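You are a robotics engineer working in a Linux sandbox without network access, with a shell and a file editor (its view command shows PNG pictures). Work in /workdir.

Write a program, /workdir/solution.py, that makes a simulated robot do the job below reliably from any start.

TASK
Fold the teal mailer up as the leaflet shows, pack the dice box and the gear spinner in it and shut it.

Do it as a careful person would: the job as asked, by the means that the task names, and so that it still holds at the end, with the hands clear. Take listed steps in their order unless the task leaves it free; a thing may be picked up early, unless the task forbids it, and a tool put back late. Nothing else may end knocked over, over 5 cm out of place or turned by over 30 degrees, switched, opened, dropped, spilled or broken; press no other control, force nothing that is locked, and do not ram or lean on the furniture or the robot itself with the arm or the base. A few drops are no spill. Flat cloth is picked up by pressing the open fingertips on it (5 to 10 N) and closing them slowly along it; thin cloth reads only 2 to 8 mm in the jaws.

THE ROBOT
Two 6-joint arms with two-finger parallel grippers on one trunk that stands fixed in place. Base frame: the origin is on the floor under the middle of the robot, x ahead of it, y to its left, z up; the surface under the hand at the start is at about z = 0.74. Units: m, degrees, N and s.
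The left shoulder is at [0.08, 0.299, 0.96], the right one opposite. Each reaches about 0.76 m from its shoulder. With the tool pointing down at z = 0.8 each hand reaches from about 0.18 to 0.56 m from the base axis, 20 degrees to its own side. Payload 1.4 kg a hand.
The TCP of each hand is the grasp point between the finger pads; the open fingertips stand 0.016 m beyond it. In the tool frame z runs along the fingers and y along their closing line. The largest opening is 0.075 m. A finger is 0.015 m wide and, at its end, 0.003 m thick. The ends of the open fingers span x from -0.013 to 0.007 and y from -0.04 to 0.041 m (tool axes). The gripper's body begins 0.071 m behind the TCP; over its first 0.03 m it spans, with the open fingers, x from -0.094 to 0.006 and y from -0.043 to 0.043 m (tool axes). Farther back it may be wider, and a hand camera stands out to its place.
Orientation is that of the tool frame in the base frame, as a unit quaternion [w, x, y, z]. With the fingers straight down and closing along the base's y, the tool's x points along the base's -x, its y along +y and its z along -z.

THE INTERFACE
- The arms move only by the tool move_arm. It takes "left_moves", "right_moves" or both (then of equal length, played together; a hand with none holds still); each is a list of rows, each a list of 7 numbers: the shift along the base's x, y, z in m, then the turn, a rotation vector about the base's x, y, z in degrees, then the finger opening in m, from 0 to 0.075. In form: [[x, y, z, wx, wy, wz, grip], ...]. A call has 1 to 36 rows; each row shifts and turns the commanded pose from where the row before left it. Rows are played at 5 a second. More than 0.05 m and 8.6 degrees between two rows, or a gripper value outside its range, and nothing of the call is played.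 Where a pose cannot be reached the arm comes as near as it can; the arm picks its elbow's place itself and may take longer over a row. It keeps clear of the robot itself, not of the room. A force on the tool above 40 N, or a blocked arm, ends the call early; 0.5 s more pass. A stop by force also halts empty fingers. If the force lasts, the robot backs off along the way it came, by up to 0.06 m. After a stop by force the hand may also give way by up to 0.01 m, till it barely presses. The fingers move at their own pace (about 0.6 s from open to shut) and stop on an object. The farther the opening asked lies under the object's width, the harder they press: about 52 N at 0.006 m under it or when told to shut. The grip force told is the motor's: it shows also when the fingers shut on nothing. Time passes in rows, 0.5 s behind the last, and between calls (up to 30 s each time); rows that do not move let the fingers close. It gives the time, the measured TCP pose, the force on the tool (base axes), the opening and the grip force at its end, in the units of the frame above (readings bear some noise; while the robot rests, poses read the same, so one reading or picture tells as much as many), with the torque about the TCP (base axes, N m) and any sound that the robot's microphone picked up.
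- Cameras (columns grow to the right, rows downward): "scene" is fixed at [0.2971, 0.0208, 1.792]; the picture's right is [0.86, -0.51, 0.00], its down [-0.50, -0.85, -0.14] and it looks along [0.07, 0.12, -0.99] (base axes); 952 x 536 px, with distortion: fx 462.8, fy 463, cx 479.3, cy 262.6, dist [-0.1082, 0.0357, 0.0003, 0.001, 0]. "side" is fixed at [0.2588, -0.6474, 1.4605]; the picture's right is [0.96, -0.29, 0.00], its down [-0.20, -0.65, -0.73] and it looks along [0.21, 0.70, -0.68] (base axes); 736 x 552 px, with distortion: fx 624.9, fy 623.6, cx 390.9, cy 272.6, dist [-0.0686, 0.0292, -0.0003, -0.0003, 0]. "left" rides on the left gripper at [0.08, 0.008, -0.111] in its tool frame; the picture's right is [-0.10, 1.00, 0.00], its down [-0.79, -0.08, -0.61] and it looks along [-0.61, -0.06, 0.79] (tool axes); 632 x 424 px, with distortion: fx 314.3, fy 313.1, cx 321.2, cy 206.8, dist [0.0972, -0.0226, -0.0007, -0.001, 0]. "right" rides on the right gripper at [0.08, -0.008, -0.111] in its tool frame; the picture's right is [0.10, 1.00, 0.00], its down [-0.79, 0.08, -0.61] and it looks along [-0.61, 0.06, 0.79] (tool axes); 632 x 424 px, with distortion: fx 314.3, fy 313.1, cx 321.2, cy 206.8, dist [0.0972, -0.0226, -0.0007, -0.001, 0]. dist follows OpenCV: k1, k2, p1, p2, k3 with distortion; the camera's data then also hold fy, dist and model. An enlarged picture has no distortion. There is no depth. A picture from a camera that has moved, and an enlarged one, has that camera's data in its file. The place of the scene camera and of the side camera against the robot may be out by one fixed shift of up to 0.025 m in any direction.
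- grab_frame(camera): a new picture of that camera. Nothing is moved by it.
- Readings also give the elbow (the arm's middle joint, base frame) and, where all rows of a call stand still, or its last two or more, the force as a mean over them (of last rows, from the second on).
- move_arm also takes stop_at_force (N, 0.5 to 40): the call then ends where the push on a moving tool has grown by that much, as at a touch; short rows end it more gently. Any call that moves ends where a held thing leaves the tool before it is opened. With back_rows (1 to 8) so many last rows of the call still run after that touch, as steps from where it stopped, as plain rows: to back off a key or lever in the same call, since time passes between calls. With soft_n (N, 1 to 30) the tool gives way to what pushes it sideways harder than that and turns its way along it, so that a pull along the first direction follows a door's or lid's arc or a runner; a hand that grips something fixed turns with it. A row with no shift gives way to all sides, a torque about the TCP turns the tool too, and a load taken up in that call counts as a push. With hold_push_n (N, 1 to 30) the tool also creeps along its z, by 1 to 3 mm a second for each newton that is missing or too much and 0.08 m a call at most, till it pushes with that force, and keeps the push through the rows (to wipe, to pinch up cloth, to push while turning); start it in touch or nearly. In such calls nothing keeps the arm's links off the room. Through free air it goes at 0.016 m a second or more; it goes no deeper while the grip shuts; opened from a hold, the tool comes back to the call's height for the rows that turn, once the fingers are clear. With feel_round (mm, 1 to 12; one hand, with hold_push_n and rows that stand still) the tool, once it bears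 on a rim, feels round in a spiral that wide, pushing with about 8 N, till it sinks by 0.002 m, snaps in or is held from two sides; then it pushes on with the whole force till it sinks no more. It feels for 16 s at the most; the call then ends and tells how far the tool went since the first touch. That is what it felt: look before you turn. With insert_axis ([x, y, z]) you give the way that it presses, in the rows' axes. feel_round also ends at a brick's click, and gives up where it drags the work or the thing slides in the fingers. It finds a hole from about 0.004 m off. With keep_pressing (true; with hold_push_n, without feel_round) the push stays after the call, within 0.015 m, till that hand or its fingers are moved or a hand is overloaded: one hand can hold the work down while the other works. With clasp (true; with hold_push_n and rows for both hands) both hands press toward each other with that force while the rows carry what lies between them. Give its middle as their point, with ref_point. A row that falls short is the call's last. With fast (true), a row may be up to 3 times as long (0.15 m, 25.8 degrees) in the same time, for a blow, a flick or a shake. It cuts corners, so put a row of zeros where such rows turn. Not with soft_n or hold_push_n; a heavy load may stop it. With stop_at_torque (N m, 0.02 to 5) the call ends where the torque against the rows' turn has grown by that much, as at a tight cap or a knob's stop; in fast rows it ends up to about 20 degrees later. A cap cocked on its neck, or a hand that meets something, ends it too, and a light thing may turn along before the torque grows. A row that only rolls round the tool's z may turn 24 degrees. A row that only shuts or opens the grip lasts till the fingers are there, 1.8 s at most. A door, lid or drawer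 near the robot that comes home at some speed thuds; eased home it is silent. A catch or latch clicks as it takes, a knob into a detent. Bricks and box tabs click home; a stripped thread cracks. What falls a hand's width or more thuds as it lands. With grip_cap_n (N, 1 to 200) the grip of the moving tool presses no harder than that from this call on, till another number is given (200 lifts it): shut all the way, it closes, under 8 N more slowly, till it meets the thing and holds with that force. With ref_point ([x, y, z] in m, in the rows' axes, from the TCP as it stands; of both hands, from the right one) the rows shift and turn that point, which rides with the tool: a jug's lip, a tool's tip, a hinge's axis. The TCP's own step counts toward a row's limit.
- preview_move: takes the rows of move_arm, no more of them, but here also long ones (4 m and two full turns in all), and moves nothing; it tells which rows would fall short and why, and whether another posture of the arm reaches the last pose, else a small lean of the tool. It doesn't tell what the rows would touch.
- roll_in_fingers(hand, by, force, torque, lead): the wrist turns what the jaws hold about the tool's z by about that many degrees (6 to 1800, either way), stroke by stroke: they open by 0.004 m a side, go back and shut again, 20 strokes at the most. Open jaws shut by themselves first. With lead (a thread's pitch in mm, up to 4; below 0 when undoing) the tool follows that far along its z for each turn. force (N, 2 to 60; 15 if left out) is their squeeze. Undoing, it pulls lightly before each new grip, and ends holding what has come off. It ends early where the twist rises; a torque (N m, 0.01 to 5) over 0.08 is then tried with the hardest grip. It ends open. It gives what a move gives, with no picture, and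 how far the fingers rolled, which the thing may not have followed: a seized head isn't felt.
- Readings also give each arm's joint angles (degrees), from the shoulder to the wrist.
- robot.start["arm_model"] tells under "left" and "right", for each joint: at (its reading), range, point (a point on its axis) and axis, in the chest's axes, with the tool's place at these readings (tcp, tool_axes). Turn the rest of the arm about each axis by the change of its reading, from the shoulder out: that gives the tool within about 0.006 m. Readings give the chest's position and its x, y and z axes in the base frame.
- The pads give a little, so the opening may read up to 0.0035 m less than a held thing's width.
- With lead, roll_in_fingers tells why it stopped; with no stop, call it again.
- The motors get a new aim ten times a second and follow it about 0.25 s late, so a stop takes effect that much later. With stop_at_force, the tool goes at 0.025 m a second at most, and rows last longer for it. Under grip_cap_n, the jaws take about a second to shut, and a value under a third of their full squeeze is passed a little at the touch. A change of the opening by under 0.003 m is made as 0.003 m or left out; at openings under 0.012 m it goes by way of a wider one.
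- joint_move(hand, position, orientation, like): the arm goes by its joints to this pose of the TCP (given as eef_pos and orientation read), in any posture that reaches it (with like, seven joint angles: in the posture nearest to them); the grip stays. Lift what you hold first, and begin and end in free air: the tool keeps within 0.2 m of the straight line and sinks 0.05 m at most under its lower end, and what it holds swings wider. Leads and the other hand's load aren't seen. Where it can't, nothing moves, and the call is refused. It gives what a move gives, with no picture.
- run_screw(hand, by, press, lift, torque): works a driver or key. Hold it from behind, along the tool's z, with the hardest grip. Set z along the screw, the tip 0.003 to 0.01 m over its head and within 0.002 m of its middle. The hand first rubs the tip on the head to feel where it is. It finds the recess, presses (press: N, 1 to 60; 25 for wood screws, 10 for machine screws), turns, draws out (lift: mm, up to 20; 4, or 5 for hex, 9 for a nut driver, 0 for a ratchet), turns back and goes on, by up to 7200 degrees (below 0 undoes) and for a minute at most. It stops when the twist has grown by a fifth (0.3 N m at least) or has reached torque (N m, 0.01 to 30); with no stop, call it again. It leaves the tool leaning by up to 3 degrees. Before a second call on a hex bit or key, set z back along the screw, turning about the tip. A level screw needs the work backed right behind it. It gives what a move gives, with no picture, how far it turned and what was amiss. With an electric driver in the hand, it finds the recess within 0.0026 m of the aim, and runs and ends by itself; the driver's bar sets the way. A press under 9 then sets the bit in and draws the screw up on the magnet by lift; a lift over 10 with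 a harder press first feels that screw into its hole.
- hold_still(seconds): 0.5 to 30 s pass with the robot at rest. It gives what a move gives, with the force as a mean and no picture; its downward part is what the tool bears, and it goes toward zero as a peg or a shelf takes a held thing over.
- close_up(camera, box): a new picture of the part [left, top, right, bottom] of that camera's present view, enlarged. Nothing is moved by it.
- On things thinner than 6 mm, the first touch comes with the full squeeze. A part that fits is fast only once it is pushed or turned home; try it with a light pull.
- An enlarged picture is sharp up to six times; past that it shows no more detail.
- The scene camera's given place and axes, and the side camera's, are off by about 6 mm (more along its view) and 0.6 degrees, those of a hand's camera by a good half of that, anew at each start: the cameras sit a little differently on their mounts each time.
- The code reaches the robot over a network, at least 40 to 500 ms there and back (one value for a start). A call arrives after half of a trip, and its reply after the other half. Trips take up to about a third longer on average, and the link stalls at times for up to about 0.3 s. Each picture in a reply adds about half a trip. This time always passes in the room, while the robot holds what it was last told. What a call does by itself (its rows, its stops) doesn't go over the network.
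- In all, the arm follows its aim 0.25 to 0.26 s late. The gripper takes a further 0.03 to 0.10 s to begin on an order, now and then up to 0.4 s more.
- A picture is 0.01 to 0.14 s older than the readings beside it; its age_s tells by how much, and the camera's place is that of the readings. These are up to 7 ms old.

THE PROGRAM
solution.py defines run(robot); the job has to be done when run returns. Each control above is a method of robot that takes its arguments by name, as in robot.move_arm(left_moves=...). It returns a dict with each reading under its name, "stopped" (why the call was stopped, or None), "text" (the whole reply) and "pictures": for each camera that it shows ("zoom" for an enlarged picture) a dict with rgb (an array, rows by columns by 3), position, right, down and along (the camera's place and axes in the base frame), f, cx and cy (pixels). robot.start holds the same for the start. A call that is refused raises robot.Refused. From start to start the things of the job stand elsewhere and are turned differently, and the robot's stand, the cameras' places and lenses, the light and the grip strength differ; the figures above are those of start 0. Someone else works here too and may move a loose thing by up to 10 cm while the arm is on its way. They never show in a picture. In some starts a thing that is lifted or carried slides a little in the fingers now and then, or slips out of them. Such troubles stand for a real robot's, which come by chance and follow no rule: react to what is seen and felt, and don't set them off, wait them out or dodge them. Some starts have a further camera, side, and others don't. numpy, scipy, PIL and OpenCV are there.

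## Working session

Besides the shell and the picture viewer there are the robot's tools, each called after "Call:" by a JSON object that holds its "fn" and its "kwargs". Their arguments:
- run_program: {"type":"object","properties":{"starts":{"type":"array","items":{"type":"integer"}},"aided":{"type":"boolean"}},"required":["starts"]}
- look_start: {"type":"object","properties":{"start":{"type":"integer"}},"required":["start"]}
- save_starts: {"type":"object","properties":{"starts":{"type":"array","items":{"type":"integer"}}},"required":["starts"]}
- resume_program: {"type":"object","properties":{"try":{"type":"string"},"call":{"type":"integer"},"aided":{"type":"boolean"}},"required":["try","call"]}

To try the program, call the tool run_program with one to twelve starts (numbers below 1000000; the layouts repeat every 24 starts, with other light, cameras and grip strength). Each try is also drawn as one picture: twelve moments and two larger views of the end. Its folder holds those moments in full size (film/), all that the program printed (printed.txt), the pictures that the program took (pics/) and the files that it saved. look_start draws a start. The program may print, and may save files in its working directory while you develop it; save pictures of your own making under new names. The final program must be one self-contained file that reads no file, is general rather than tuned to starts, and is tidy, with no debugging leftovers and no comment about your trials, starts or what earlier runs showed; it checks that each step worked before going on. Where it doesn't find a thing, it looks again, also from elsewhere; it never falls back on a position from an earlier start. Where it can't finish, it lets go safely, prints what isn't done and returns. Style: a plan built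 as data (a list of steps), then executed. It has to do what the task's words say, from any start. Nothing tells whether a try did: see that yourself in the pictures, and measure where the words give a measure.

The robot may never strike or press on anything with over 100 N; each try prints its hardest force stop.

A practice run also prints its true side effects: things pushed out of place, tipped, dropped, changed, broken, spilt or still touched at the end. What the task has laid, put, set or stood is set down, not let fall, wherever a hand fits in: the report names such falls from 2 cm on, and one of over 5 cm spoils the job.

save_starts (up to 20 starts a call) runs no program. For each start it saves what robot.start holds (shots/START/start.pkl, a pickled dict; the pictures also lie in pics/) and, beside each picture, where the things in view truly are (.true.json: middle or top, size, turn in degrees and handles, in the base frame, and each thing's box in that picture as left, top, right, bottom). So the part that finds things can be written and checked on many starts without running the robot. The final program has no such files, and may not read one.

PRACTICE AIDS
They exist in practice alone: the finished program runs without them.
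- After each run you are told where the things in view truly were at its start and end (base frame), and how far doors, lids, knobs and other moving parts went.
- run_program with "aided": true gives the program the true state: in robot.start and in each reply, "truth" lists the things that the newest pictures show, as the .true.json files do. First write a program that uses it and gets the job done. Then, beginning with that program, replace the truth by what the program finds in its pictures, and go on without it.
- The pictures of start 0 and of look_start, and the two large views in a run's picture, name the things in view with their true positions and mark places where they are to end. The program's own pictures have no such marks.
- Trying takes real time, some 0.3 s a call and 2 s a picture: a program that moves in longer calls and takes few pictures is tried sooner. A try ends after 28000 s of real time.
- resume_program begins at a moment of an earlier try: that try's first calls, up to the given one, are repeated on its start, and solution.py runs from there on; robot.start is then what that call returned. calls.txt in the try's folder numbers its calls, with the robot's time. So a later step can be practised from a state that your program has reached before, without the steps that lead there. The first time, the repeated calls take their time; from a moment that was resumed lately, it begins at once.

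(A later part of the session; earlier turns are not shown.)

```bash
cd /workdir && cat dev/core.py
```

```text
import cv2
import numpy as np
from scipy.spatial.transform import Rotation

MM = 0.001
TABLE = 0.74
SIDES = ("left", "right")
JOINTS = [0, 1, 3, 4, 5, 6]


def turn(vector):
    """Rotation matrix of a rotation vector in degrees."""
    return Rotation.from_rotvec(np.radians(np.asarray(vector, float))).as_matrix()


def turn_of(matrix):
    """Rotation vector in degrees of a rotation matrix."""
    return np.degrees(Rotation.from_matrix(matrix).as_rotvec())


def frame(rotation=None, place=(0, 0, 0)):
    T = np.eye(4)
    if rotation is not None:
        T[:3, :3] = rotation
    T[:3, 3] = place
    return T


def inverse(T):
    return frame(T[:3, :3].T, -T[:3, :3].T @ T[:3, 3])


def apply(T, points):
    return np.asarray(points, float) @ T[:3, :3].T + T[:3, 3]


def orthonormal(matrix):
    u, _, v = np.linalg.svd(matrix)
    return u @ v


def blend(A, B, t):
    return frame(turn(t * turn_of(B[:3, :3] @ A[:3, :3].T)) @ A[:3, :3], A[:3, 3] + t * (B[:3, 3] - A[:3, 3]))


def gap(A, B):
    """Shift (m) and turn (rad) that take pose B to pose A."""
    return np.r_[A[:3, 3] - B[:3, 3], np.radians(turn_of(A[:3, :3] @ B[:3, :3].T))]


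def nudged(T, step):
    return frame(turn(np.degrees(step[3:])) @ T[:3, :3], T[:3, 3] + step[:3])


# ---------------------------------------------------------------- cameras

class View:
    """A picture with its lens and the camera's pose."""

    def __init__(self, picture):
        self.rgb = picture["rgb"]
        self.f = np.array([picture["f"], picture.get("fy", picture["f"])], float)
        self.c = np.array([picture["cx"], picture["cy"]], float)
        self.dist = np.array(picture.get("dist", np.zeros(5)), float)
        self.pose = frame(orthonormal(np.c_[picture["right"], picture["down"], picture["along"]]), picture["position"])
        self.smooth = cv2.GaussianBlur(self.rgb.astype("f4"), (0, 0), 0.7)

    def project(self, points, pose=None):
        pose = self.pose if pose is None else pose
        d = (np.asarray(points, float) - pose[:3, 3]) @ pose[:3, :3]
        z = np.maximum(d[..., 2], 1e-3)
        x, y = d[..., 0] / z, d[..., 1] / z
        k1, k2, p1, p2, k3 = self.dist
        r2 = np.minimum(x * x + y * y, 3.0)
        k = 1 + r2 * (k1 + r2 * (k2 + r2 * k3))
        return np.stack([x * k + 2 * p1 * x * y + p2 * (r2 + 2 * x * x),
                         y * k + p1 * (r2 + 2 * y * y) + 2 * p2 * x * y], -1) * self.f + self.c

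    def on_level(self, pixels, z):
        """The points at height z that these pixels show."""
        K = np.array([[self.f[0], 0, self.c[0]], [0, self.f[1], self.c[1]], [0, 0, 1]])
        xy = cv2.undistortPoints(np.asarray(pixels, float).reshape(-1, 1, 2), K, self.dist).reshape(-1, 2)
        rays = np.c_[xy, np.ones(len(xy))] @ self.pose[:3, :3].T
        return self.pose[:3, 3] + rays * ((z - self.pose[2, 3]) / rays[:, 2:])

    def sample(self, pixels, image=None):
        pixels = np.clip(pixels, -1e4, 1e4).astype("f4")
        return cv2.remap(self.smooth if image is None else image, pixels[..., 0], pixels[..., 1],
                         cv2.INTER_LINEAR, borderValue=(np.nan,) * 3)


def tealness(rgb):
    return (rgb[..., 1] + rgb[..., 2]) / 2 - rgb[..., 0]


def edge_normals(view, points, along, outward, pose=None):
    """Pixels of edge points and the edges' outward unit normals in the picture."""
    uv = view.project(points, pose)
    t = view.project(points + along * MM, pose) - uv
    n = np.c_[-t[:, 1], t[:, 0]] / (np.linalg.norm(t, axis=1)[:, None] + 1e-9)
    side = ((view.project(points + outward * MM, pose) - uv) * n).sum(1)
    return uv, n * np.where(side < 0, -1, 1)[:, None]


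def peak(score):
    """Index of each row's maximum, to a fraction, and its height."""
    i = np.arange(len(score))
    k = np.clip(score.argmax(1), 1, score.shape[1] - 2)
    a, b, c = score[i, k - 1], score[i, k], score[i, k + 1]
    part = np.where((a > 0) & (c > 0), 0.5 * (a - c) / np.minimum(a - 2 * b + c, -1e-6), 0)
    return k + np.clip(part, -1, 1), b


def pose_jacobian(view, points, normals, centre, pose=None):
    """Pixels that the points move along their normals for a shift and a turn about centre."""
    uv = view.project(points, pose)
    moves = [np.broadcast_to(e, points.shape) for e in np.eye(3)] + [np.cross(e, points - centre) for e in np.eye(3)]
    return np.stack([((view.project(points + 1e-4 * m, pose) - uv) * normals).sum(1) * 1e4 for m in moves], 1)


FINGER_EDGES = [  # from, to (x, y beyond the pad, z in mm), number of points, outward direction
    ((5.06, 3.93, 13), (4.85, 7.29, -5), 8, (0, 1, 0)),
    ((4.99, 9.14, -13), (4.82, 19.8, -38), 10, (0, 1, 0)),
    ((1.98, 0.45, 16.17), (-5.02, 0.48, 16.14), 3, (0, -1, 0)),
    ((-10.32, 0.57, 11.98), (-21.47, 0.76, 0), 6, (0, -1, 0)),
    ((-25.09, 1.08, -4.02), (-43.5, 2.38, -24.03), 8, (0, -1, 0)),
    ((5.1, 1.0, 16.02), (5.1, 1.8, 16.02), 3, (1, 0, 1)),
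]


def fit_mount(views, mount):
    """The hand camera's pose in the tool frame, from the outline of the wide open fingers."""
    points, along, outward = [], [], []
    for sign in (1, -1):
        for a, b, n, out in FINGER_EDGES:
            flip = np.array([1, sign, 1])
            points += list((np.linspace(a, b, n) + [0, 37.5, 0]) * flip * MM)
            along += [np.subtract(b, a) * flip / np.linalg.norm(np.subtract(b, a))] * n
            outward += [np.multiply(out, flip)] * n
    points, along, outward = np.array(points), np.array(along), np.array(outward, float)
    view = views[0]
    light = np.max([v.smooth.mean(2) for v in views], 0)
    prior = np.diag(1 / np.r_[[3 * MM] * 3, [np.radians(0.3)] * 3] ** 2)
    tool = frame(None, mount[:3, 3])
    start = tool
    for reach in (22, 18, 14, 10, 8, 6, 4, 3, 3, 3):
        camera = frame(mount[:3, :3])
        local = apply(frame(tool[:3, :3], tool[:3, 3] - 2 * start[:3, 3]), np.zeros(3))
        here = (points - start[:3, 3]) @ tool[:3, :3].T + local + start[:3, 3]
        uv, n = edge_normals(view, here, along, outward, camera)
        steps = np.arange(-reach - 1, reach + 1.01, 0.5)
        profile = view.sample(uv[:, None] + steps[None, :, None] * n[:, None], light)
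        k, height = peak(np.nan_to_num(profile[:, 4:] - profile[:, :-4]))
        miss = -reach + 0.5 * k
        J = pose_jacobian(view, here, n, local + start[:3, 3], camera)
        step = np.zeros(6)
        for _ in range(5):
            w = (height > 8) / (1 + ((miss - J @ step) / (reach / 6)) ** 2) / (reach / 8) ** 2
            step = np.linalg.solve(J.T @ (J * w[:, None]) + prior, J.T @ (w * miss) - prior @ gap(tool, start))
        tool = nudged(tool, step)
    seen = frame(tool[:3, :3], tool[:3, 3] - start[:3, 3] - tool[:3, :3] @ start[:3, 3])
    return inverse(seen) @ frame(mount[:3, :3]), float(np.median(np.abs(miss)))


# ---------------------------------------------------------------- the flat blank

HALF_OUTLINE = [
    (0, 266.2), (45.1, 266.2), (53.4, 264.6), (60.8, 259.8), (65.6, 252.4), (67.3, 244), (67.3, 212), (72.7, 212),
    (72.7, 205.1), (123.5, 186.7), (123.5, 157.3), (115.7, 145.2), (106.2, 133.5), (97.6, 125.5), (88.9, 120), (82, 117),
    (72.8, 115.3), (72.6, 112.7), (80.4, 112.5), (80.4, 110.1), (102.3, 108.7), (126.9, 94.5), (126.9, 58.8),
    (122.9, 54.8), (80.6, 54.8), (80.6, 51.9), (83.8, 51.4), (89.7, 52.9), (144.9, 52.9), (145.3, 48.6), (209.6, 45.6),
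    (209.6, 10.1), (212.5, 8.1), (212.5, -8.1), (209.6, -10.1), (209.6, -45.6), (145.3, -48.6), (144.9, -52.9),
    (89.7, -52.9), (83.8, -51.4), (80.6, -51.9), (80.6, -54.8), (122.9, -54.8), (126.9, -58.8), (126.9, -94.5),
    (102.3, -108.7), (80.4, -110.1), (80.4, -112.2), (11.3, -112.2), (9.8, -107.1), (5.4, -102.6), (0, -101.2)]
OUTLINE = np.array(HALF_OUTLINE + [(-x, y) for x, y in HALF_OUTLINE[-2:0:-1]]) * MM
CARD = 2.7 * MM


def outline_points():
    points, along = [], []
    for a, b in zip(OUTLINE, np.roll(OUTLINE, -1, 0)):
        length = np.linalg.norm(b - a)
        t = (b - a) / length
        for s in np.linspace(2 * MM, length - 2 * MM, int(length / (4 * MM))):
            x, y = np.abs(a + t * s) / MM
            if not (78 < x < 129 and 50 < y < 56) and x < 210:
                points.append([*(a + t * s), CARD])
                along.append([*t, 0])
    along = np.array(along)
    return np.array(points), along, np.cross([0, 0, 1], along)


RIM = outline_points()


def fit_blank(view, pose, reaches=(30, 20, 12, 8, 5, 3, 3), level=False):
    """Fit the flat blank's pose to its outline: pose, number of edge points, their miss in pixels."""
    teal = tealness(view.smooth)
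    share = teal / (view.smooth.mean(2) + 10)
    stiff = np.array([1e4, 1e4, 1e14, 1e14, 1e14, 1e3] if level else [1e4] * 3 + [1e3] * 3)
    for reach in reaches:
        points = apply(pose, RIM[0])
        uv, n = edge_normals(view, points, RIM[1] @ pose[:3, :3].T, RIM[2] @ pose[:3, :3].T)
        steps = np.arange(-reach - 3, reach + 3.01, 0.5)
        line = uv[:, None] + steps[None, :, None] * n[:, None]
        value, part = view.sample(line, teal), view.sample(line, share)
        fall = np.where((part[:, :-12] > 0.25) & (part[:, 12:] < -0.03), value[:, 4:-8] - value[:, 8:-4], -1)
        k, height = peak(np.nan_to_num(fall, nan=-1))
        good = (height > 5) & ((points - view.pose[:3, 3]) @ view.pose[:3, 2] > 0.03)
        sight = view.pose[:3, 3] - points
        facing = (sight * (RIM[2] @ pose[:3, :3].T)).sum(1) / np.linalg.norm(sight, axis=1)
        miss = -reach + 0.5 * k - 0.57 * np.maximum(facing, 0)
        J = pose_jacobian(view, points, n, pose[:3, 3])
        step = np.zeros(6)
        for _ in range(5):
            w = good / (1 + ((miss - J @ step) / max(0.5, reach / 6)) ** 2)
            step = np.linalg.solve(J.T @ (J * w[:, None]) + np.diag(stiff), J.T @ (w * miss))
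        pose = nudged(pose, step)
    left = np.abs(miss - J @ step)[good]
    return pose, int((left < 1).sum()), float(np.median(left)) if len(left) else 9.0


# ---------------------------------------------------------------- the arms

class Arm:
    """Kinematics of one arm, with what has been learnt about the errors of its readings."""

    STIFFNESS = np.array([80, 80, 80, 10, 10, 10.0])
    MASSES = (1.47, 0.98, 0.47, 0.4, 0.6)
    ERROR_MEAN = np.r_[np.zeros(6), [0.05] * 6, [0.15] * 6, -0.14, [-0.04] * 5]
    ERROR_SPREAD = np.r_[0.7, 0.7, 0.7, 2, 2, 2, 0.01, 0.08, 0.15, 0.3, 0.6, 0.6, [0.1] * 6, [0.04] * 6]
    TOOL_SPREAD = np.r_[[1.5 * MM] * 3, [np.radians(0.2)] * 3]

    def __init__(self, start, side):
        model = start["arm_model"][side]
        chest = frame(orthonormal(np.array(start["chest axes"]).T), start["chest position"])
        self.side = side
        self.q0 = np.radians(np.array(model["at"])[JOINTS])
        self.limits = np.radians(np.array(model["range"])[JOINTS])
        self.axes = np.array(model["axis"])[JOINTS] @ chest[:3, :3].T
        self.axes /= np.linalg.norm(self.axes, axis=1)[:, None]
        self.points = apply(chest, np.array(model["point"])[JOINTS])
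        self.home = chest @ frame(orthonormal(np.array(model["tool_axes"]).T), model["tcp"])
        self.cross = [np.cross(np.eye(3), a) for a in self.axes]
        self.errors = self.ERROR_MEAN.copy()
        self.tool = np.zeros(6)
        self.heading = np.zeros(6)
        self.lead = np.radians(np.outer([-1, 1], [0.17, 0.6, 0.4, 0.2, 0.35, 0.25]))
        self.q = self.q0.copy()
        self.read(start)
        self.mount = inverse(self.reading) @ View(start["pictures"][side]).pose
        self.aim = self.reading
        self.goal = self.q.copy()
        self.push = np.zeros(6)
        self.load = np.zeros(6)
        self.grip = min(start[side + "_width"], 0.075)

    def chain(self, q):
        """Tool pose, joint axes and points on them."""
        R, t = np.eye(3), np.zeros(3)
        axes, points = np.empty((6, 3)), np.empty((6, 3))
        for i, (d, K) in enumerate(zip(q - self.q0, self.cross)):
            axes[i], points[i] = R @ self.axes[i], R @ self.points[i] + t
            R = R @ (np.eye(3) + np.sin(d) * K + (1 - np.cos(d)) * K @ K)
            t = points[i] - R @ self.points[i]
        return frame(R, t) @ self.home, axes, points

    def jacobian(self, q):
        T, axes, points = self.chain(q)
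        return T, np.vstack([np.cross(axes, T[:3, 3] - points).T, axes.T])

    def features(self, q, heading):
        """What each joint's error depends on: nothing, the torque that it bears, its sign, the last motion."""
        T, axes, p = self.chain(q)
        centres = np.array([(p[1] + p[2]) / 2, (p[2] + p[3]) / 2, p[4], p[5], apply(T, [-0.043, 0, -0.08])])
        torque = -np.cross(axes, T[:3, 3] - p) @ self.load[:3] - axes @ self.load[3:]
        for j in range(1, 6):
            arm = (np.array(self.MASSES[j - 1:])[:, None] * (centres[j - 1:] - p[j])).sum(0)
            torque[j] += 9.81 * (axes[j, 1] * arm[0] - axes[j, 0] * arm[1])
        return np.array([np.ones(6), torque, np.tanh(torque / 0.1), heading])

    def joint_error(self, q, heading):
        return np.radians((self.features(q, heading) * self.errors.reshape(4, 6)).sum(0))

    def true_pose(self, q, heading):
        return self.chain(q + self.joint_error(q, heading))[0] @ nudged(np.eye(4), self.tool)

    def solve(self, T, q, steps=40):
        """Joint angles near q that put the bare chain at T, and what is left over in m."""
        weight = np.array([1, 1, 1, 0.2, 0.2, 0.2])
        for _ in range(steps):
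            now, J = self.jacobian(q)
            e, J = gap(T, now) * weight, J * weight[:, None]
            if np.abs(e).max() < 2e-5:
                break
            d = np.linalg.solve(J.T @ J + 1e-4 * np.eye(6), J.T @ e)
            q = np.clip(q + d * min(1, 0.4 / (np.abs(d).max() + 1e-12)), self.limits[:, 0], self.limits[:, 1])
        return q, float(np.linalg.norm(e))

    def joints_for(self, T, q, heading):
        """The joint readings at which the tool truly is at T."""
        error = self.joint_error(q, heading)
        q, left = self.solve(T @ inverse(nudged(np.eye(4), self.tool)), q + error)
        return q - self.joint_error(q - error, heading), left

    def strain(self, q, load):
        """How far the joints have to be led for the tool to exert this force and torque."""
        return self.jacobian(q)[1].T @ load / self.STIFFNESS

    def read(self, reply):
        w, x, y, z = reply[self.side + "_orientation"]
        self.reading = frame(Rotation.from_quat([x, y, z, w]).as_matrix(), reply[self.side + "_eef_pos"])
        q = np.radians(np.array(reply[self.side + "_joint angles"])[JOINTS])
        self.heading = np.clip(self.heading + np.degrees(q - self.q) / 0.15, -1, 1)
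        self.q = q
        self.force = np.array(reply[self.side + "_force"])
        self.width = reply[self.side + "_width"]

    @property
    def pose(self):
        return self.true_pose(self.q, self.heading)


def calibrate(arms, sightings, mailers):
    """Fit both arms' errors and the mailer's poses to (side, joints, heading, mailer index, tool pose on the mailer)."""
    size = 30
    n = 2 * size + 3 * len(mailers)
    spread = np.r_[np.tile(np.r_[Arm.ERROR_SPREAD, Arm.TOOL_SPREAD], 2), [0.1, 0.1, 0.3] * len(mailers)]
    noise = np.r_[[0.7 * MM] * 3, [np.radians(0.13)] * 3]
    for _ in range(4):
        now = np.r_[np.concatenate([np.r_[arms[s].errors - Arm.ERROR_MEAN, arms[s].tool] for s in SIDES]), np.zeros(n - 2 * size)]
        H, g, misses = np.diag(1 / spread ** 2), -now / spread ** 2, []
        for side, q, heading, index, seen in sightings:
            arm, at = arms[side], size * SIDES.index(side)
            T, M = arm.true_pose(q, heading), mailers[index]
            joint = arm.jacobian(q + arm.joint_error(q, heading))[1]
            J = np.zeros((6, n))
            J[:, at:at + 24] = np.hstack([joint * np.radians(f) for f in arm.features(q, heading)])
            J[:3, at + 24:at + 27] = J[3:, at + 27:at + 30] = T[:3, :3]
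            k = 2 * size + 3 * index
            J[0, k] = J[1, k + 1] = J[5, k + 2] = -1
            J[:3, k + 2] = -np.cross([0, 0, 1], T[:3, 3] - M[:3, 3])
            miss = gap(M @ seen, T)
            w = 1 / noise ** 2 / (1 + np.mean((miss / noise) ** 2) / 9) ** 0.5
            H += J.T @ (J * w[:, None])
            g += J.T @ (w * miss)
            misses.append(miss)
        step = np.linalg.solve(H, g)
        for i, side in enumerate(SIDES):
            arms[side].errors += step[size * i:size * i + 24]
            arms[side].tool += step[size * i + 24:size * i + 30]
        for i, (x, y, a) in enumerate(step[2 * size:].reshape(-1, 3)):
            mailers[i] = nudged(mailers[i], np.array([x, y, 0, 0, 0, a]))
    return np.array(misses)


class Way:
    """A waypoint: the tool's pose (None: stay), the opening, and a force to exert at a point of the tool."""

    def __init__(self, pose=None, grip=None, force=(0, 0, 0), point=(0, 0, 0.016), rows=1):
        self.pose, self.grip, self.rows = pose, grip, rows
        self.force, self.point = np.array(force, float), np.array(point, float)


class Rig:
    """Both arms, moved by true tool poses."""

    def __init__(self, robot):
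        self.robot = robot
        self.arms = {side: Arm(robot.start, side) for side in SIDES}
        self.reply = robot.start

    def call(self, name, **arguments):
        self.reply = getattr(self.robot, name)(**arguments)
        if "left_eef_pos" in self.reply:
            for arm in self.arms.values():
                arm.read(self.reply)
        return self.reply

    def look(self, camera):
        view = View(self.call("grab_frame", camera=camera)["pictures"][camera])
        if camera in SIDES:
            view.pose = self.arms[camera].pose @ self.arms[camera].mount
        return view

    def rows(self, arm, poses, grips, loads):
        """Rows through true poses; each joint is led by what its friction takes."""
        rows, q, heading, before = [], arm.goal, arm.heading, (arm.aim, arm.grip, arm.push, arm.load)
        for T, grip, arm.load in zip(poses, grips, loads):
            new, left = arm.joints_for(T, q, heading)
            if left > 0.003:
                arm.aim, arm.grip, arm.push, arm.load = before
                raise OutOfReach(f"the {arm.side} hand cannot reach {T[:3, 3].round(3)}")
            heading = np.clip(heading + np.degrees(new - q) / 0.15, -1, 1)
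            arm.push = np.clip(arm.push + 8 * (new - q), arm.lead[0], arm.lead[1])
            q = new
            rows += self.rows_to(arm, q + arm.push + arm.strain(q, arm.load), grip)
        arm.goal = q
        return rows

    def rows_to(self, arm, q, grip):
        aim = arm.chain(np.clip(q, arm.limits[:, 0], arm.limits[:, 1]))[0]
        step = gap(aim, arm.aim)
        arm.aim, arm.grip = aim, grip
        n = int(max(np.linalg.norm(step[:3]) / 0.049, np.degrees(np.linalg.norm(step[3:])) / 8.5)) + 1
        return [[float(v) for v in (*step[:3] / n, *np.degrees(step[3:]) / n, grip)]] * n

    def play(self, rows, **options):
        n = max(len(r) for r in rows.values())
        rows = {s: r + [[0.0] * 6 + [self.arms[s].grip]] * (n - len(r)) for s, r in rows.items()}
        for i in range(0, n, 36):
            reply = self.call("move_arm", **{s + "_moves": r[i:i + 36] for s, r in rows.items()}, **options)
            if reply["stopped"] or "out of reach" in reply["text"]:
                for side in rows:
                    arm = self.arms[side]
                    arm.aim, arm.goal, arm.push, arm.load = arm.reading, arm.q.copy(), np.zeros(6), np.zeros(6)
                return False
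        return True

    def move(self, paths, speed=0.15, **options):
        """paths: for each hand a list of ways; the hands pass their waypoints together."""
        arms = {s: self.arms[s] for s in paths}
        last = {s: (a.true_pose(a.goal, a.heading), a.grip, a.load) for s, a in arms.items()}
        poses, grips, loads = ({s: [] for s in paths} for _ in range(3))
        for i in range(max(len(p) for p in paths.values())):
            ends, pivots, n = {}, {}, 1
            for s, path in paths.items():
                way = path[min(i, len(path) - 1)]
                T = last[s][0] if way.pose is None else way.pose
                load = np.r_[way.force, np.cross(T[:3, :3] @ way.point, way.force)]
                ends[s], pivots[s] = (T, last[s][1] if way.grip is None else way.grip, load), frame(None, way.point)
                step = gap(T @ pivots[s], last[s][0] @ pivots[s])
                length, angle = np.linalg.norm(step[:3]), np.linalg.norm(step[3:])
                n = max(n, way.rows, int(max(length, 0.12 * angle) / (speed / 5) + 0.999), int(np.degrees(angle) / 7.5) + 1)
            for s, pivot in pivots.items():
                poses[s] += [blend(last[s][0] @ pivot, ends[s][0] @ pivot, k / n) @ inverse(pivot) for k in range(1, n + 1)]
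                grips[s] += [ends[s][1]] * n
                loads[s] += list(np.linspace(last[s][2], ends[s][2], n + 1)[1:])
            last = ends
        return self.play({s: self.rows(arms[s], poses[s], grips[s], loads[s]) for s in paths}, **options)

    def settle(self, sides, within=1.0 * MM, tries=3):
        """In free air: bring the hands to their goals against the joints' friction."""
        for _ in range(tries):
            rows = {}
            for side in sides:
                arm = self.arms[side]
                miss = arm.goal - arm.q
                J = arm.jacobian(arm.q)[1]
                if np.linalg.norm(J[:3] @ miss) < within and np.abs(miss).max() < np.radians(0.6):
                    continue
                held = arm.push + miss
                width = arm.lead[1] - arm.lead[0]
                for j in range(6):
                    way = int(arm.heading[j] > 0)
                    if abs(arm.heading[j]) > 0.99 and abs(arm.push[j] - arm.lead[way, j]) < 1e-4:
                        arm.lead[way, j] = held[j]
                        arm.lead[1 - way, j] = held[j] + (width[j] if way == 0 else -width[j])
                    if abs(miss[j]) > np.radians(0.08):
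                        arm.push[j] = arm.lead[int(miss[j] > 0), j]
                rows[side] = self.rows_to(arm, arm.goal + arm.push, arm.grip)
            if not rows:
                return
            self.play(rows)


class OutOfReach(Exception):
    pass
```

```bash
cd /workdir && cat dev/model.py dev/job.py dev/steps.py dev/dbg.py exp/f1.py
```

```text
# ---------------------------------------------------------------- the mailer's panels

def panel_table():
    """Each panel's parent, a point of its crease, the way it extends from there and its outline, in mm on the flat blank."""
    def both(half):
        return half + [(-x, y) for x, y in half[::-1]]

    table = {
        "base": (None, (0, 0), (0, 1), both([(83.2, -51.5), (83.2, 51.5)])),
        "front": ("base", (0, -51.5), (0, -1), both([(0.1, -101.2), (5.4, -102.6), (9.8, -107.1), (11.3, -112.2), (80.4, -112.2), (80.4, -51.5)])),
        "back": ("base", (0, 51.5), (0, 1), both([(80.4, 51.5), (80.4, 112.5)])),
        "lid": ("back", (0, 112.5), (0, 1), both([(72.6, 112.5), (72.6, 212.1)])),
        "tuck": ("lid", (0, 212.1), (0, 1), both([(67.3, 212.1), (67.3, 244), (65.6, 252.4), (60.8, 259.8), (53.4, 264.6), (45.1, 266.2)]))}
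    ear = [(79.85, 54.8), (122.9, 54.8), (126.9, 58.8), (126.9, 94.5), (102.3, 108.7), (79.85, 110.1)]
    wing = [(72.1, 115.3), (82, 117), (88.9, 120), (97.6, 125.5), (106.2, 133.5), (115.7, 145.2), (123.5, 157.3), (123.5, 186.7), (72.1, 205.1)]
    sided = {
        "front ear": ("front", 79.85, [(x, -y) for x, y in ear[::-1]]),
        "back ear": ("back", 79.85, ear),
        "wing": ("lid", 72.1, wing),
        "outer": ("base", 83.2, [(83.2, -51.4), (89.7, -52.9), (144.4, -52.9), (144.4, 52.9), (89.7, 52.9), (83.2, 51.4)]),
        "top": ("outer", 144.4, [(144.4, -48.6), (151.1, -48.3), (151.1, 48.3), (144.4, 48.6)]),
        "inner": ("top", 151.1, [(151.1, -48.3), (209.6, -45.6), (209.6, 45.6), (151.1, 48.3)])}
    for side, s in (("left", -1), ("right", 1)):
        for name, (parent, x, outline) in sided.items():
            parent = f"{side} {parent}" if parent in sided else parent
            table[f"{side} {name}"] = (parent, (s * x, 0), (s, 0), [(s * u, v) for u, v in outline[::s]])
    return table


PANELS = panel_table()
CREASES = [name for name in PANELS if name != "base"]


def crease_line(name):
    """A point on a panel's crease and the axis that it folds about, on the flat blank."""
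    _, (x, y), (u, v), _ = PANELS[name]
    return np.array([x * MM, y * MM, CARD / 2]), np.array([v, -u, 0.0])


def panel_poses(pose, angles):
    """For each panel, the move that takes it from the flat blank to where it is."""
    poses = {"base": pose}
    for name in CREASES:
        point, axis = crease_line(name)
        R = turn(axis * angles.get(name, 0))
        poses[name] = poses[PANELS[name][0]] @ frame(R, point - R @ point)
    return poses


# ---------------------------------------------------------------- moves in the mailer's frame
# x runs to the mailer's right, y toward its lid; places are in mm. Moves are written for the
# right hand (side 1) and mirrored for the left hand (side -1).

HAND = {1: "right", -1: "left"}
TIP = (-1, 0, 16)


def tool(yaw, roll=0, pitch=0):
    """Fingers down with the camera toward yaw, then turned about the tool's x and y."""
    return turn([0, 0, yaw]) @ np.diag([1.0, -1, -1]) @ turn([roll, 0, 0]) @ turn([0, pitch, 0])


def at(place, rotation, point=TIP, grip=None, force=(0, 0, 0), rows=1, on=None):
    """A waypoint that puts a point of the tool at a place of the mailer, or of a folded panel (on)."""
    pose = frame(rotation, (np.array(place, float) - rotation @ point) * MM)
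    return Way(pose if on is None else on @ pose, None if grip is None else grip * MM, force, np.array(point) * MM, rows)


def stay(grip=None, force=(0, 0, 0), point=TIP, rows=1):
    return Way(None, None if grip is None else grip * MM, force, np.array(point) * MM, rows)


def full(name):
    return name if name in PANELS else "right " + name.replace("_", " ")


def folded(name, **angles):
    """A panel's pose in the mailer's frame; the keywords name creases on the right side."""
    return panel_poses(np.eye(4), {full(k): v for k, v in angles.items()})[full(name)]


def cos_sin(angle):
    return np.cos(np.radians(angle)), np.sin(np.radians(angle))


class Job(Rig):
    """The hands at work on the mailer, whose pose and crease angles are as last seen."""

    def placed(self, side, way):
        across, swap = np.diag([side, 1, 1, 1.0]), np.diag([1, side, 1, 1.0])
        pose = None if way.pose is None else self.pose @ across @ way.pose @ swap
        return Way(pose, way.grip, self.pose[:3, :3] @ (way.force * [side, 1, 1]), way.point * [1, side, 1], way.rows)

    def do(self, paths, speed=0.15, **options):
        return self.move({HAND[s]: [self.placed(s, way) for way in path] for s, path in paths.items()}, speed, **options)

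    def where(self, side, point=TIP):
        """Where a point of the tool is now, mirrored like the moves."""
        T = inverse(self.pose) @ self.arms[HAND[side]].pose
        return apply(T, np.multiply(point, [1, side, 1]) * MM) * [side, 1, 1] / MM

    def angle(self, name, side=1):
        return self.angles[name if name in PANELS else f"{HAND[side]} {name}"]

    def panel(self, side, name, **angles):
        """A panel's pose as last seen, or with other crease angles, mirrored like the moves."""
        seen = {crease: self.angle(crease.replace("right ", ""), side) for crease in CREASES if "left" not in crease}
        return folded(name, **{**seen, **angles})


# ---------------------------------------------------------------- folding

REST = at((240, -50, 130), tool(-45, 0, -10))


CORNER = (5, 0, 16)


def press_base(job, side, x, y, width, yaw=0):
    """Hold the mailer down with two fingertips, the hand leaning away toward yaw."""
    lean = tool(yaw, 0, -42)
    job.do({side: [at((x, y, 90), lean, CORNER, width), at((x, y, 12), lean, CORNER)]})
    job.do({side: [at((x, y, 3), lean, CORNER), stay(force=(0, 0, -15), point=CORNER, rows=3)]}, 0.05)


def let_go_base(job, side, yaw=0, away=0):
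    lean, place = tool(yaw, 0, -42), job.where(side, CORNER) * [1, 1, 0]
    job.do({side: [stay(point=CORNER), at(place + [0, 0, 12], lean, CORNER), at(place + [*away * np.array(cos_sin(yaw)), 85], lean, CORNER), REST]})


def pinch_up(job, side, edge, outward, upright, roll=24):
    """Pinch a flat flap between its edge and the card behind its crease, and tip it up a little."""
    edge, outward = np.array([*edge, 0.0]), np.array([*outward, 0.0])
    axis = np.cross(outward, [0, 0, 1])
    sign, low = np.sign(upright[:, 1] @ outward), -1 if abs(upright[2, 0]) < 0.05 else 5
    level, outer, middle = turn(-3.5 * axis) @ upright, (low, 37.5 * sign, 16), (low, -8 * sign, 16)
    start = edge + 4 * outward
    job.do({side: [at(start + [0, 0, 60], level, outer, 75), at(start + [0, 0, 8], level, outer)]})
    job.do({side: [at(start + [0, 0, 1], level, outer), stay(force=(0, 0, -19), point=middle, rows=4)]}, 0.05)
    job.do({side: [stay(45, (0, 0, -19), middle, 5)]}, grip_cap_n=12)
    inner = (low, -sign * (job.arms[HAND[side]].width / MM / 2 + 1.5), 16)
    place = job.where(side, inner) * [1, 1, 0] + [0, 0, 2] - 3 * outward
    raised = turn(roll * axis) @ upright
    job.do({side: [at(place, raised, inner, force=(0, 0, -19), rows=4)]}, 0.2)
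    job.do({side: [stay(point=inner), at(place + [0, 0, 25], raised, inner, rows=2), stay(75), at(start + [0, 0, 50], upright, outer)]}, grip_cap_n=200)


def yaw_of(T):
    return np.degrees(np.arctan2(T[1, 0], T[0, 0]))


def drag(job, spots, target):
    """Slide the flat blank to target under the shut fingertips of one or both hands; spots are in its frame."""
    poses = [blend(job.pose, target, t) for t in np.linspace(0, 1, 7)]
    down, along, up = {}, {}, {}
    for side, spot in spots.items():
        track = np.array([apply(T, np.multiply([*spot, 0], MM)) for T in poses]) / MM
        back = (job.arms[HAND[side]].points[0] / MM - track)[:, :2]
        far = np.linalg.norm(back, axis=1).max()
        lean = tool(np.degrees(np.arctan2(back[3, 1], back[3, 0])), 0, -np.clip((far - 400) / 4.5, 15, 42))
        ahead = np.gradient(track, axis=0)
        ahead /= np.linalg.norm(ahead, axis=1)[:, None] + 1
        down[HAND[side]] = [at(track[0] + [0, 0, z], lean, CORNER, 0) for z in (70, 12)]
        along[HAND[side]] = [at(track[0] + [0, 0, 3], lean, CORNER), stay(force=(0, 0, -9), point=CORNER, rows=2)]
        along[HAND[side]] += [at(p + [0, 0, 3], lean, CORNER, force=4 * a - [0, 0, 9]) for p, a in zip(track[1:], ahead[1:])]
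        up[HAND[side]] = [stay(point=CORNER, rows=2), at(track[-1] + [0, 0, 70], lean, CORNER)]
    job.move(down)
    job.move(along, 0.08)
    job.move(up)
    job.pose = target


def arrange(job, target):
    """Shift and swivel the flat blank until it lies at target. The fingertips slip a little, so they go a little farther."""
    for _ in range(14):
        miss = gap(target, job.pose)
        shift, angle = np.linalg.norm(miss[:2]), np.degrees(miss[5])
        if shift > (0.03 if abs(angle) > 20 else 0.012):
            side = 1 if job.pose[1, 3] + target[1, 3] < 0 else -1
            drag(job, {side: (0, 0)}, nudged(job.pose, miss * [1, 1, 0, 0, 0, 0] * min(1.2 + 0.01 / shift, 0.12 / shift)))
        elif abs(angle) > 4:
            angle = np.clip(1.25 * angle + 5 * np.sign(angle), -70, 70)
            right = 95 * turn([0, 0, -90 - yaw_of(job.pose) - angle / 2])[:2, 0]
            drag(job, {1: right, -1: -right}, job.pose @ frame(turn([0, 0, angle])))
        else:
            return
        job.move({HAND[side]: [PARK[side]] for side in HAND}, 0.25)
        job.see()
        job.note(f"arranged {job.pose[:2, 3].round(3)} {yaw_of(job.pose):.0f}")


PARK = {side: at((270, -330 * side, 900), tool(180)) for side in HAND}
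WING_GRIP = (90, 168, 1.3), turn([0, 0, 20]) @ turn([0, 90, 0]) @ tool(-90)


def raise_back(job, side, midway, target):
    pinch_up(job, side, (123.5, 172), (1, 0), tool(-90, 0, -10), 18)
    job.note("pinched")
    press_base(job, -side, 5, -36, 55, -65)
    spatula, lower = turn([0, 0, 20]) @ turn([0, 65, 0]) @ tool(-90), (-1, -15, 16)
    job.do({side: [at((150, 188, 30), spatula, lower, 30), at((135, 184, 3.5), spatula, lower)]})
    job.do({side: [at((90, 168, 3.5), spatula, lower)]}, 0.04)
    job.note("under")
    job.do({side: [at(*WING_GRIP, grip=0, rows=5, on=folded("right wing", back=3, lid=2, wing=22))]})
    job.note("shut")

    def swing(angle, along=0, down=0):
        c, s = cos_sin(angle)
        way = at(*WING_GRIP, on=folded("right wing", back=angle, lid=np.interp(angle, [0, 90, 115, 145], [2, 0, -10, -35]), wing=np.interp(angle, [20, 60], [22, 0])))
        way.force = along * np.array([0, -s, c]) - [0, 0, down]
        way.point = inverse(way.pose)[:3] @ folded("back", back=angle) @ [0.057, 0.1125, 0, 1]
        return way

    job.do({side: [swing(a, a / 30) for a in (*range(10, 91, 10), 75, 60, 48)]}, 0.08)
    job.note("half")
    let_go_base(job, -side, -65)
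    job.pose = midway
    job.do({side: [swing(50)]}, 0.08)
    job.note("carried")
    press_base(job, -side, 5, -36, 55, -65)
    job.do({side: [swing(a, a / 30) for a in range(60, 101, 10)] + [swing(114, 3, 4)]}, 0.08)
    job.note("117")
    let_go_base(job, -side, -65, 50)
    job.note("free")
    job.do({side: [swing(a, 0, 8) for a in (130, 145)]}, 0.08)
    job.call("hold_still", seconds=5)
    job.note("over")
    job.do({side: [swing(a, 0, (a - 80) / 15) for a in range(130, 79, -10)]}, 0.1)
    job.note("back")
    job.pose = target
    job.do({side: [swing(80)]}, 0.08)
    job.note("there")
    job.do({side: [stay(40, rows=3), at((150, 190, 1.3), WING_GRIP[1], on=folded("lid", back=80)), at((220, 20, 130), tool(-20, 0, -50)), REST]})
    job.note("done")


class Push:
    """A fingertip that turns a flap about its crease, pushing square to it with as much force as it takes."""

    def __init__(self, job, side, name, spot, rotation, point, **angles):
        self.job, self.side, self.point, self.force = job, side, point, 2.0
        self.rotation = rotation if callable(rotation) else lambda angle: rotation
        flat = job.panel(side, name, **{**angles, name.replace(" ", "_"): 0})
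        hinge, axis = crease_line(full(name))
        self.axis, self.normal = flat[:3, :3] @ axis, flat[:3, 2]
        spot = np.multiply([*spot, 0], MM)
        hinge = hinge + axis * (axis @ (spot - hinge))
        self.hinge, self.lever = apply(flat, hinge) / MM, flat[:3, :3] @ (spot - hinge) / MM

    def way(self, angle, force=0):
        place = self.hinge + turn(self.axis * angle) @ self.lever
        return at(place, self.rotation(angle), self.point, force=force * turn(self.axis * (angle - 12)) @ self.normal)

    def felt(self):
        """The flap's angle, from where the fingertip is."""
        arm = self.job.where(self.side, self.point) - self.hinge
        return (np.degrees(np.arctan2(np.cross(self.lever, arm) @ self.axis, self.lever @ arm)) + 90) % 360 - 90

    def to(self, end, most=9, step=18):
        angle = self.felt()
        for _ in range(int((end - angle) / step) + 5):
            goal = min(angle + step, end)
            self.job.do({self.side: [self.way((angle + goal) / 2, self.force), self.way(goal, self.force)]}, 0.08)
            before, angle = angle, self.felt()
            self.job.trace(self, goal, angle)
            if angle > end - 3 or (self.force >= most and angle < before + 2):
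                break
            self.force = float(np.clip(self.force + 0.15 * (goal - angle), 1, most))
        return angle

    def ease(self, end):
        """The ways that let the flap spring back slowly."""
        start = self.felt()
        return [self.way(start + t * (end - start), self.force * max(0, 1 - 1.3 * t)) for t in np.linspace(0.2, 1, 5)]


def raise_front(job, side):
    for _ in range(3):
        if job.angle("front") > 7:
            break
        pinch_up(job, side, (30, -112.2), (0, -1), tool(0, 0, -20), 20)
        job.see()
        job.note("pinched")
    scoop, pad = tool(0, 42), (-1, 15, 16)
    job.do({side: [at((26, -128, 25), scoop, pad, 30)]})
    press_base(job, -side, 0, 26, 0)
    job.do({side: [at((26, -120, 2.5), scoop, pad), at((26, -102, 2.5), scoop, pad)]}, 0.04)
    job.note("under")
    push = Push(job, side, "front", (26, -99), scoop, pad)
    push.to(148)
    job.call("hold_still", seconds=10)
    job.note("over")
    job.do({side: push.ease(60) + [at((26, -110, 45), scoop, pad), at((26, -125, 100), tool(0, 20), pad), REST]}, 0.12)
    let_go_base(job, -side)
    job.note("done")

import pickle, os, time, glob
from PIL import Image
np.set_printoptions(precision=4, suppress=True, linewidth=200)
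LOG=open('log.txt','w') if __name__!='offline' else None
def log(*a):
    LOG.write(' '.join(str(x) for x in a)+'\n'); LOG.flush()
def short(n): return ''.join(w[0] for w in n.split()) if ' ' in n else n
def show(a): return ' '.join(f'{short(k)}={v:.0f}' for k,v in a.items() if abs(v)>1.5)
def true_angles(truth):
    return {t['name'][12:].replace(' wall top',' top').replace(' wall','').replace('lid wing','wing').replace('tuck flap','tuck'):t['now'] for t in truth if 'now' in t}
def fine_truth(truth):
    m=[t for t in truth if t['name']=='teal mailer']
    if not m: return None
    m=m[0]; R=turn([0,0,m['yaw']])[:2,:2]
    ref={'right outer wall':(83.2,0),'left outer wall':(-83.2,0),'front wall':(0,-51.5),'back wall':(0,51.5)}
    A=[(0,0)]; B=[m['centre'][:2]]
    for t in truth:
        if t['name'][12:] in ref: A.append(np.array(ref[t['name'][12:]])*MM); B.append(t['pivot'][:2])
    A=np.array(A,float); B=np.array(B,float); a=(A-A.mean(0))@R.T; c=B-B.mean(0)
    d=(a[:,0]*c[:,1]-a[:,1]*c[:,0]).sum()/((a*a).sum()+0.01); R=turn([0,0,m['yaw']+np.degrees(d)])
    return frame(R,[*(B.mean(0)-R[:2,:2]@A.mean(0)),0.74])
STD=('stops so far','time','left_','right_','chest','left joints allow','right joints allow','taken')
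class Spy:
    def __init__(s,robot,n=0): s._r=robot; s.start=robot.start; s.Refused=robot.Refused; s.n=n; s.truth=robot.start.get('truth',[]); s.t=0
    def __getattr__(s,name):
        def f(**kw):
            r=getattr(s._r,name)(**kw); s.n+=1; s.truth=r.get('truth',s.truth); s.t=r.get('time',s.t)
            ex=[l for l in r['text'].split('\n') if not l.startswith(STD) and name not in('close_up','preview_move')]
            if ex or r['stopped']: log('   !!',s.n,name,r['stopped'] or '',' / '.join(ex)[:300])
            return r
        return f
def pack(o):
    if type(o).__module__==Rig.__module__: return {'__cls':type(o).__name__,'d':pack(o.__dict__)}
    if isinstance(o,dict): return {k:pack(v) for k,v in o.items()}
    if isinstance(o,(list,tuple)): return type(o)(pack(v) for v in o)
    return o
def unpack(o):
    if isinstance(o,dict) and '__cls' in o:
        c=globals()[o['__cls']]; x=c.__new__(c); x.__dict__.update(unpack(o['d'])); return x
    if isinstance(o,dict): return {k:unpack(v) for k,v in o.items()}
    if isinstance(o,(list,tuple)): return type(o)(unpack(v) for v in o)
    return o
class Dev(Job):
    nsnap=0; snaps=()
    def call(s,name,**kw):
        r=Rig.call(s,name,**kw); s.known={**getattr(s,'known',{}),**true_angles(s.robot.truth)}; os.makedirs('ck',exist_ok=True)
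        pickle.dump((s.robot.n,s.robot.truth,pack({k:v for k,v in s.__dict__.items() if k not in('robot','fixed','reply','snaps')})),open(f'ck/{s.robot.n}.pkl','wb'))
        return r
    def see(s,*a,**k):
        T=None
        for c in('left','right','side','scene'):
            s.call('grab_frame',camera=c); X=fine_truth(s.robot.truth); T=T if X is None else X
        s.pose=s.D@T; s.angles={c:s.known.get(c,0) for c in CREASES}
    def note(s,tag):
        T=fine_truth(s.robot.truth); D=np.eye(4) if T is None else inverse(s.pose)@s.D@T; m=[t for t in s.robot.truth if t['name']=='teal mailer']
        F=lambda h:(s.arms[h].force@s.pose[:3,:3]).round(0)
        log(f"[{s.robot.n}] {s.robot.t:.0f}s {tag}: {show(true_angles(s.robot.truth))} | d{(D[:2,3]/MM).round(0)} {turn_of(D[:3,:3])[2]:.0f} z{[(round(t['centre'][2]*1000-741),t['tilt']) for t in m]} R{s.where(1).round(0)} {F('right')} w{s.arms['right'].width/MM:.0f} L{s.where(-1).round(0)} {F('left')} w{s.arms['left'].width/MM:.0f}")
        for t,*a in s.snaps:
            if t==tag: s.snap(*a)
    def trace(s,p,goal,angle):
        v=s.where(p.side,p.point)-p.hinge; log(f'     push {goal:.0f}>{angle:.0f} f{p.force:.1f} r{np.linalg.norm(np.cross(v,p.axis)):.0f} ax{v@p.axis:.0f} {spring(s,HAND[p.side])}')
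    def snap(s,cam,p=(0,0,50),half=170):
        s.nsnap+=1
        if cam in SIDES: r=s.call('grab_frame',camera=cam); rgb=r['pictures'][cam]['rgb']
        else:
            v=s.fixed[cam]; P=apply(s.pose,np.array(p)*MM); u=v.project(P); hp=half*MM*v.f[0]/np.linalg.norm(P-v.pose[:3,3]); H,W=v.rgb.shape[:2]
            r=s.call('close_up',camera=cam,box=[int(max(0,u[0]-hp)),int(max(0,u[1]-hp*.75)),int(min(W,u[0]+hp)),int(min(H,u[1]+hp*.75))]); rgb=r['pictures']['zoom']['rgb']
        Image.fromarray(rgb).save(f's{s.nsnap:02d}.png'); log('     snap',s.nsnap,cam,show(true_angles(s.robot.truth)))
def resume(robot,run,n):
    d=glob.glob(f'/workdir/runs/{run}*')[0]; s=Dev.__new__(Dev)
    if run=='010':
        s.__dict__.update(unpack(pickle.load(open(d+'/ck_cal.pkl','rb'))[1])); truth=[]; s.pose=s.M; s.D=s.M@inverse(frame(turn([0,0,-84.8]),[0.38,0.0372,0.74]))
        for a in s.arms.values(): a.load=np.zeros(6)
    else:
        m=max(k for k in (int(os.path.basename(f)[:-4]) for f in glob.glob(d+'/ck/*.pkl')) if k<=n)
        _,truth,st=pickle.load(open(f'{d}/ck/{m}.pkl','rb')); s.__dict__.update(unpack(st))
    s.robot=Spy(robot,n); s.robot.truth=truth; s.nsnap=0
    s0=pickle.load(open(f'/workdir/shots/{int(d.split("start")[-1])}/start.pkl','rb')); s.fixed={c:View(s0['pictures'][c]) for c in('scene','side') if c in s0['pictures']}
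    return s
def place(x,y,yaw): return frame(turn([0,0,yaw]),[x,y,TABLE])
def spring(b,h):
    "force the tool exerts (mailer axes), from the joint lag"
    a=b.arms[h]; qc,_=a.solve(a.aim,a.q); tau=(qc-a.q-a.push)*a.STIFFNESS; T,J=a.jacobian(a.q); Jp=J[:3]+np.cross(J[3:].T,0.016*T[:3,2]).T
    w=1/np.array([.3,.8,.6,.05,.06,.05]); return (np.linalg.lstsq(Jp.T*w[:,None],tau*w,rcond=None)[0]@b.pose[:3,:3]).round(1)

def guard(f):
    def g(robot):
        import traceback
        try: f(robot)
        except Exception as e: log('CRASH',repr(e),[(x.name,x.lineno) for x in traceback.extract_tb(e.__traceback__)][1:])
    return g
def run(robot):
    j=resume(robot,'034',114); j.see()
    j.snaps=[('over','right'),('done','scene')]
    raise_front(j,1); j.see(); j.note('end'); log(show(j.angles))
```

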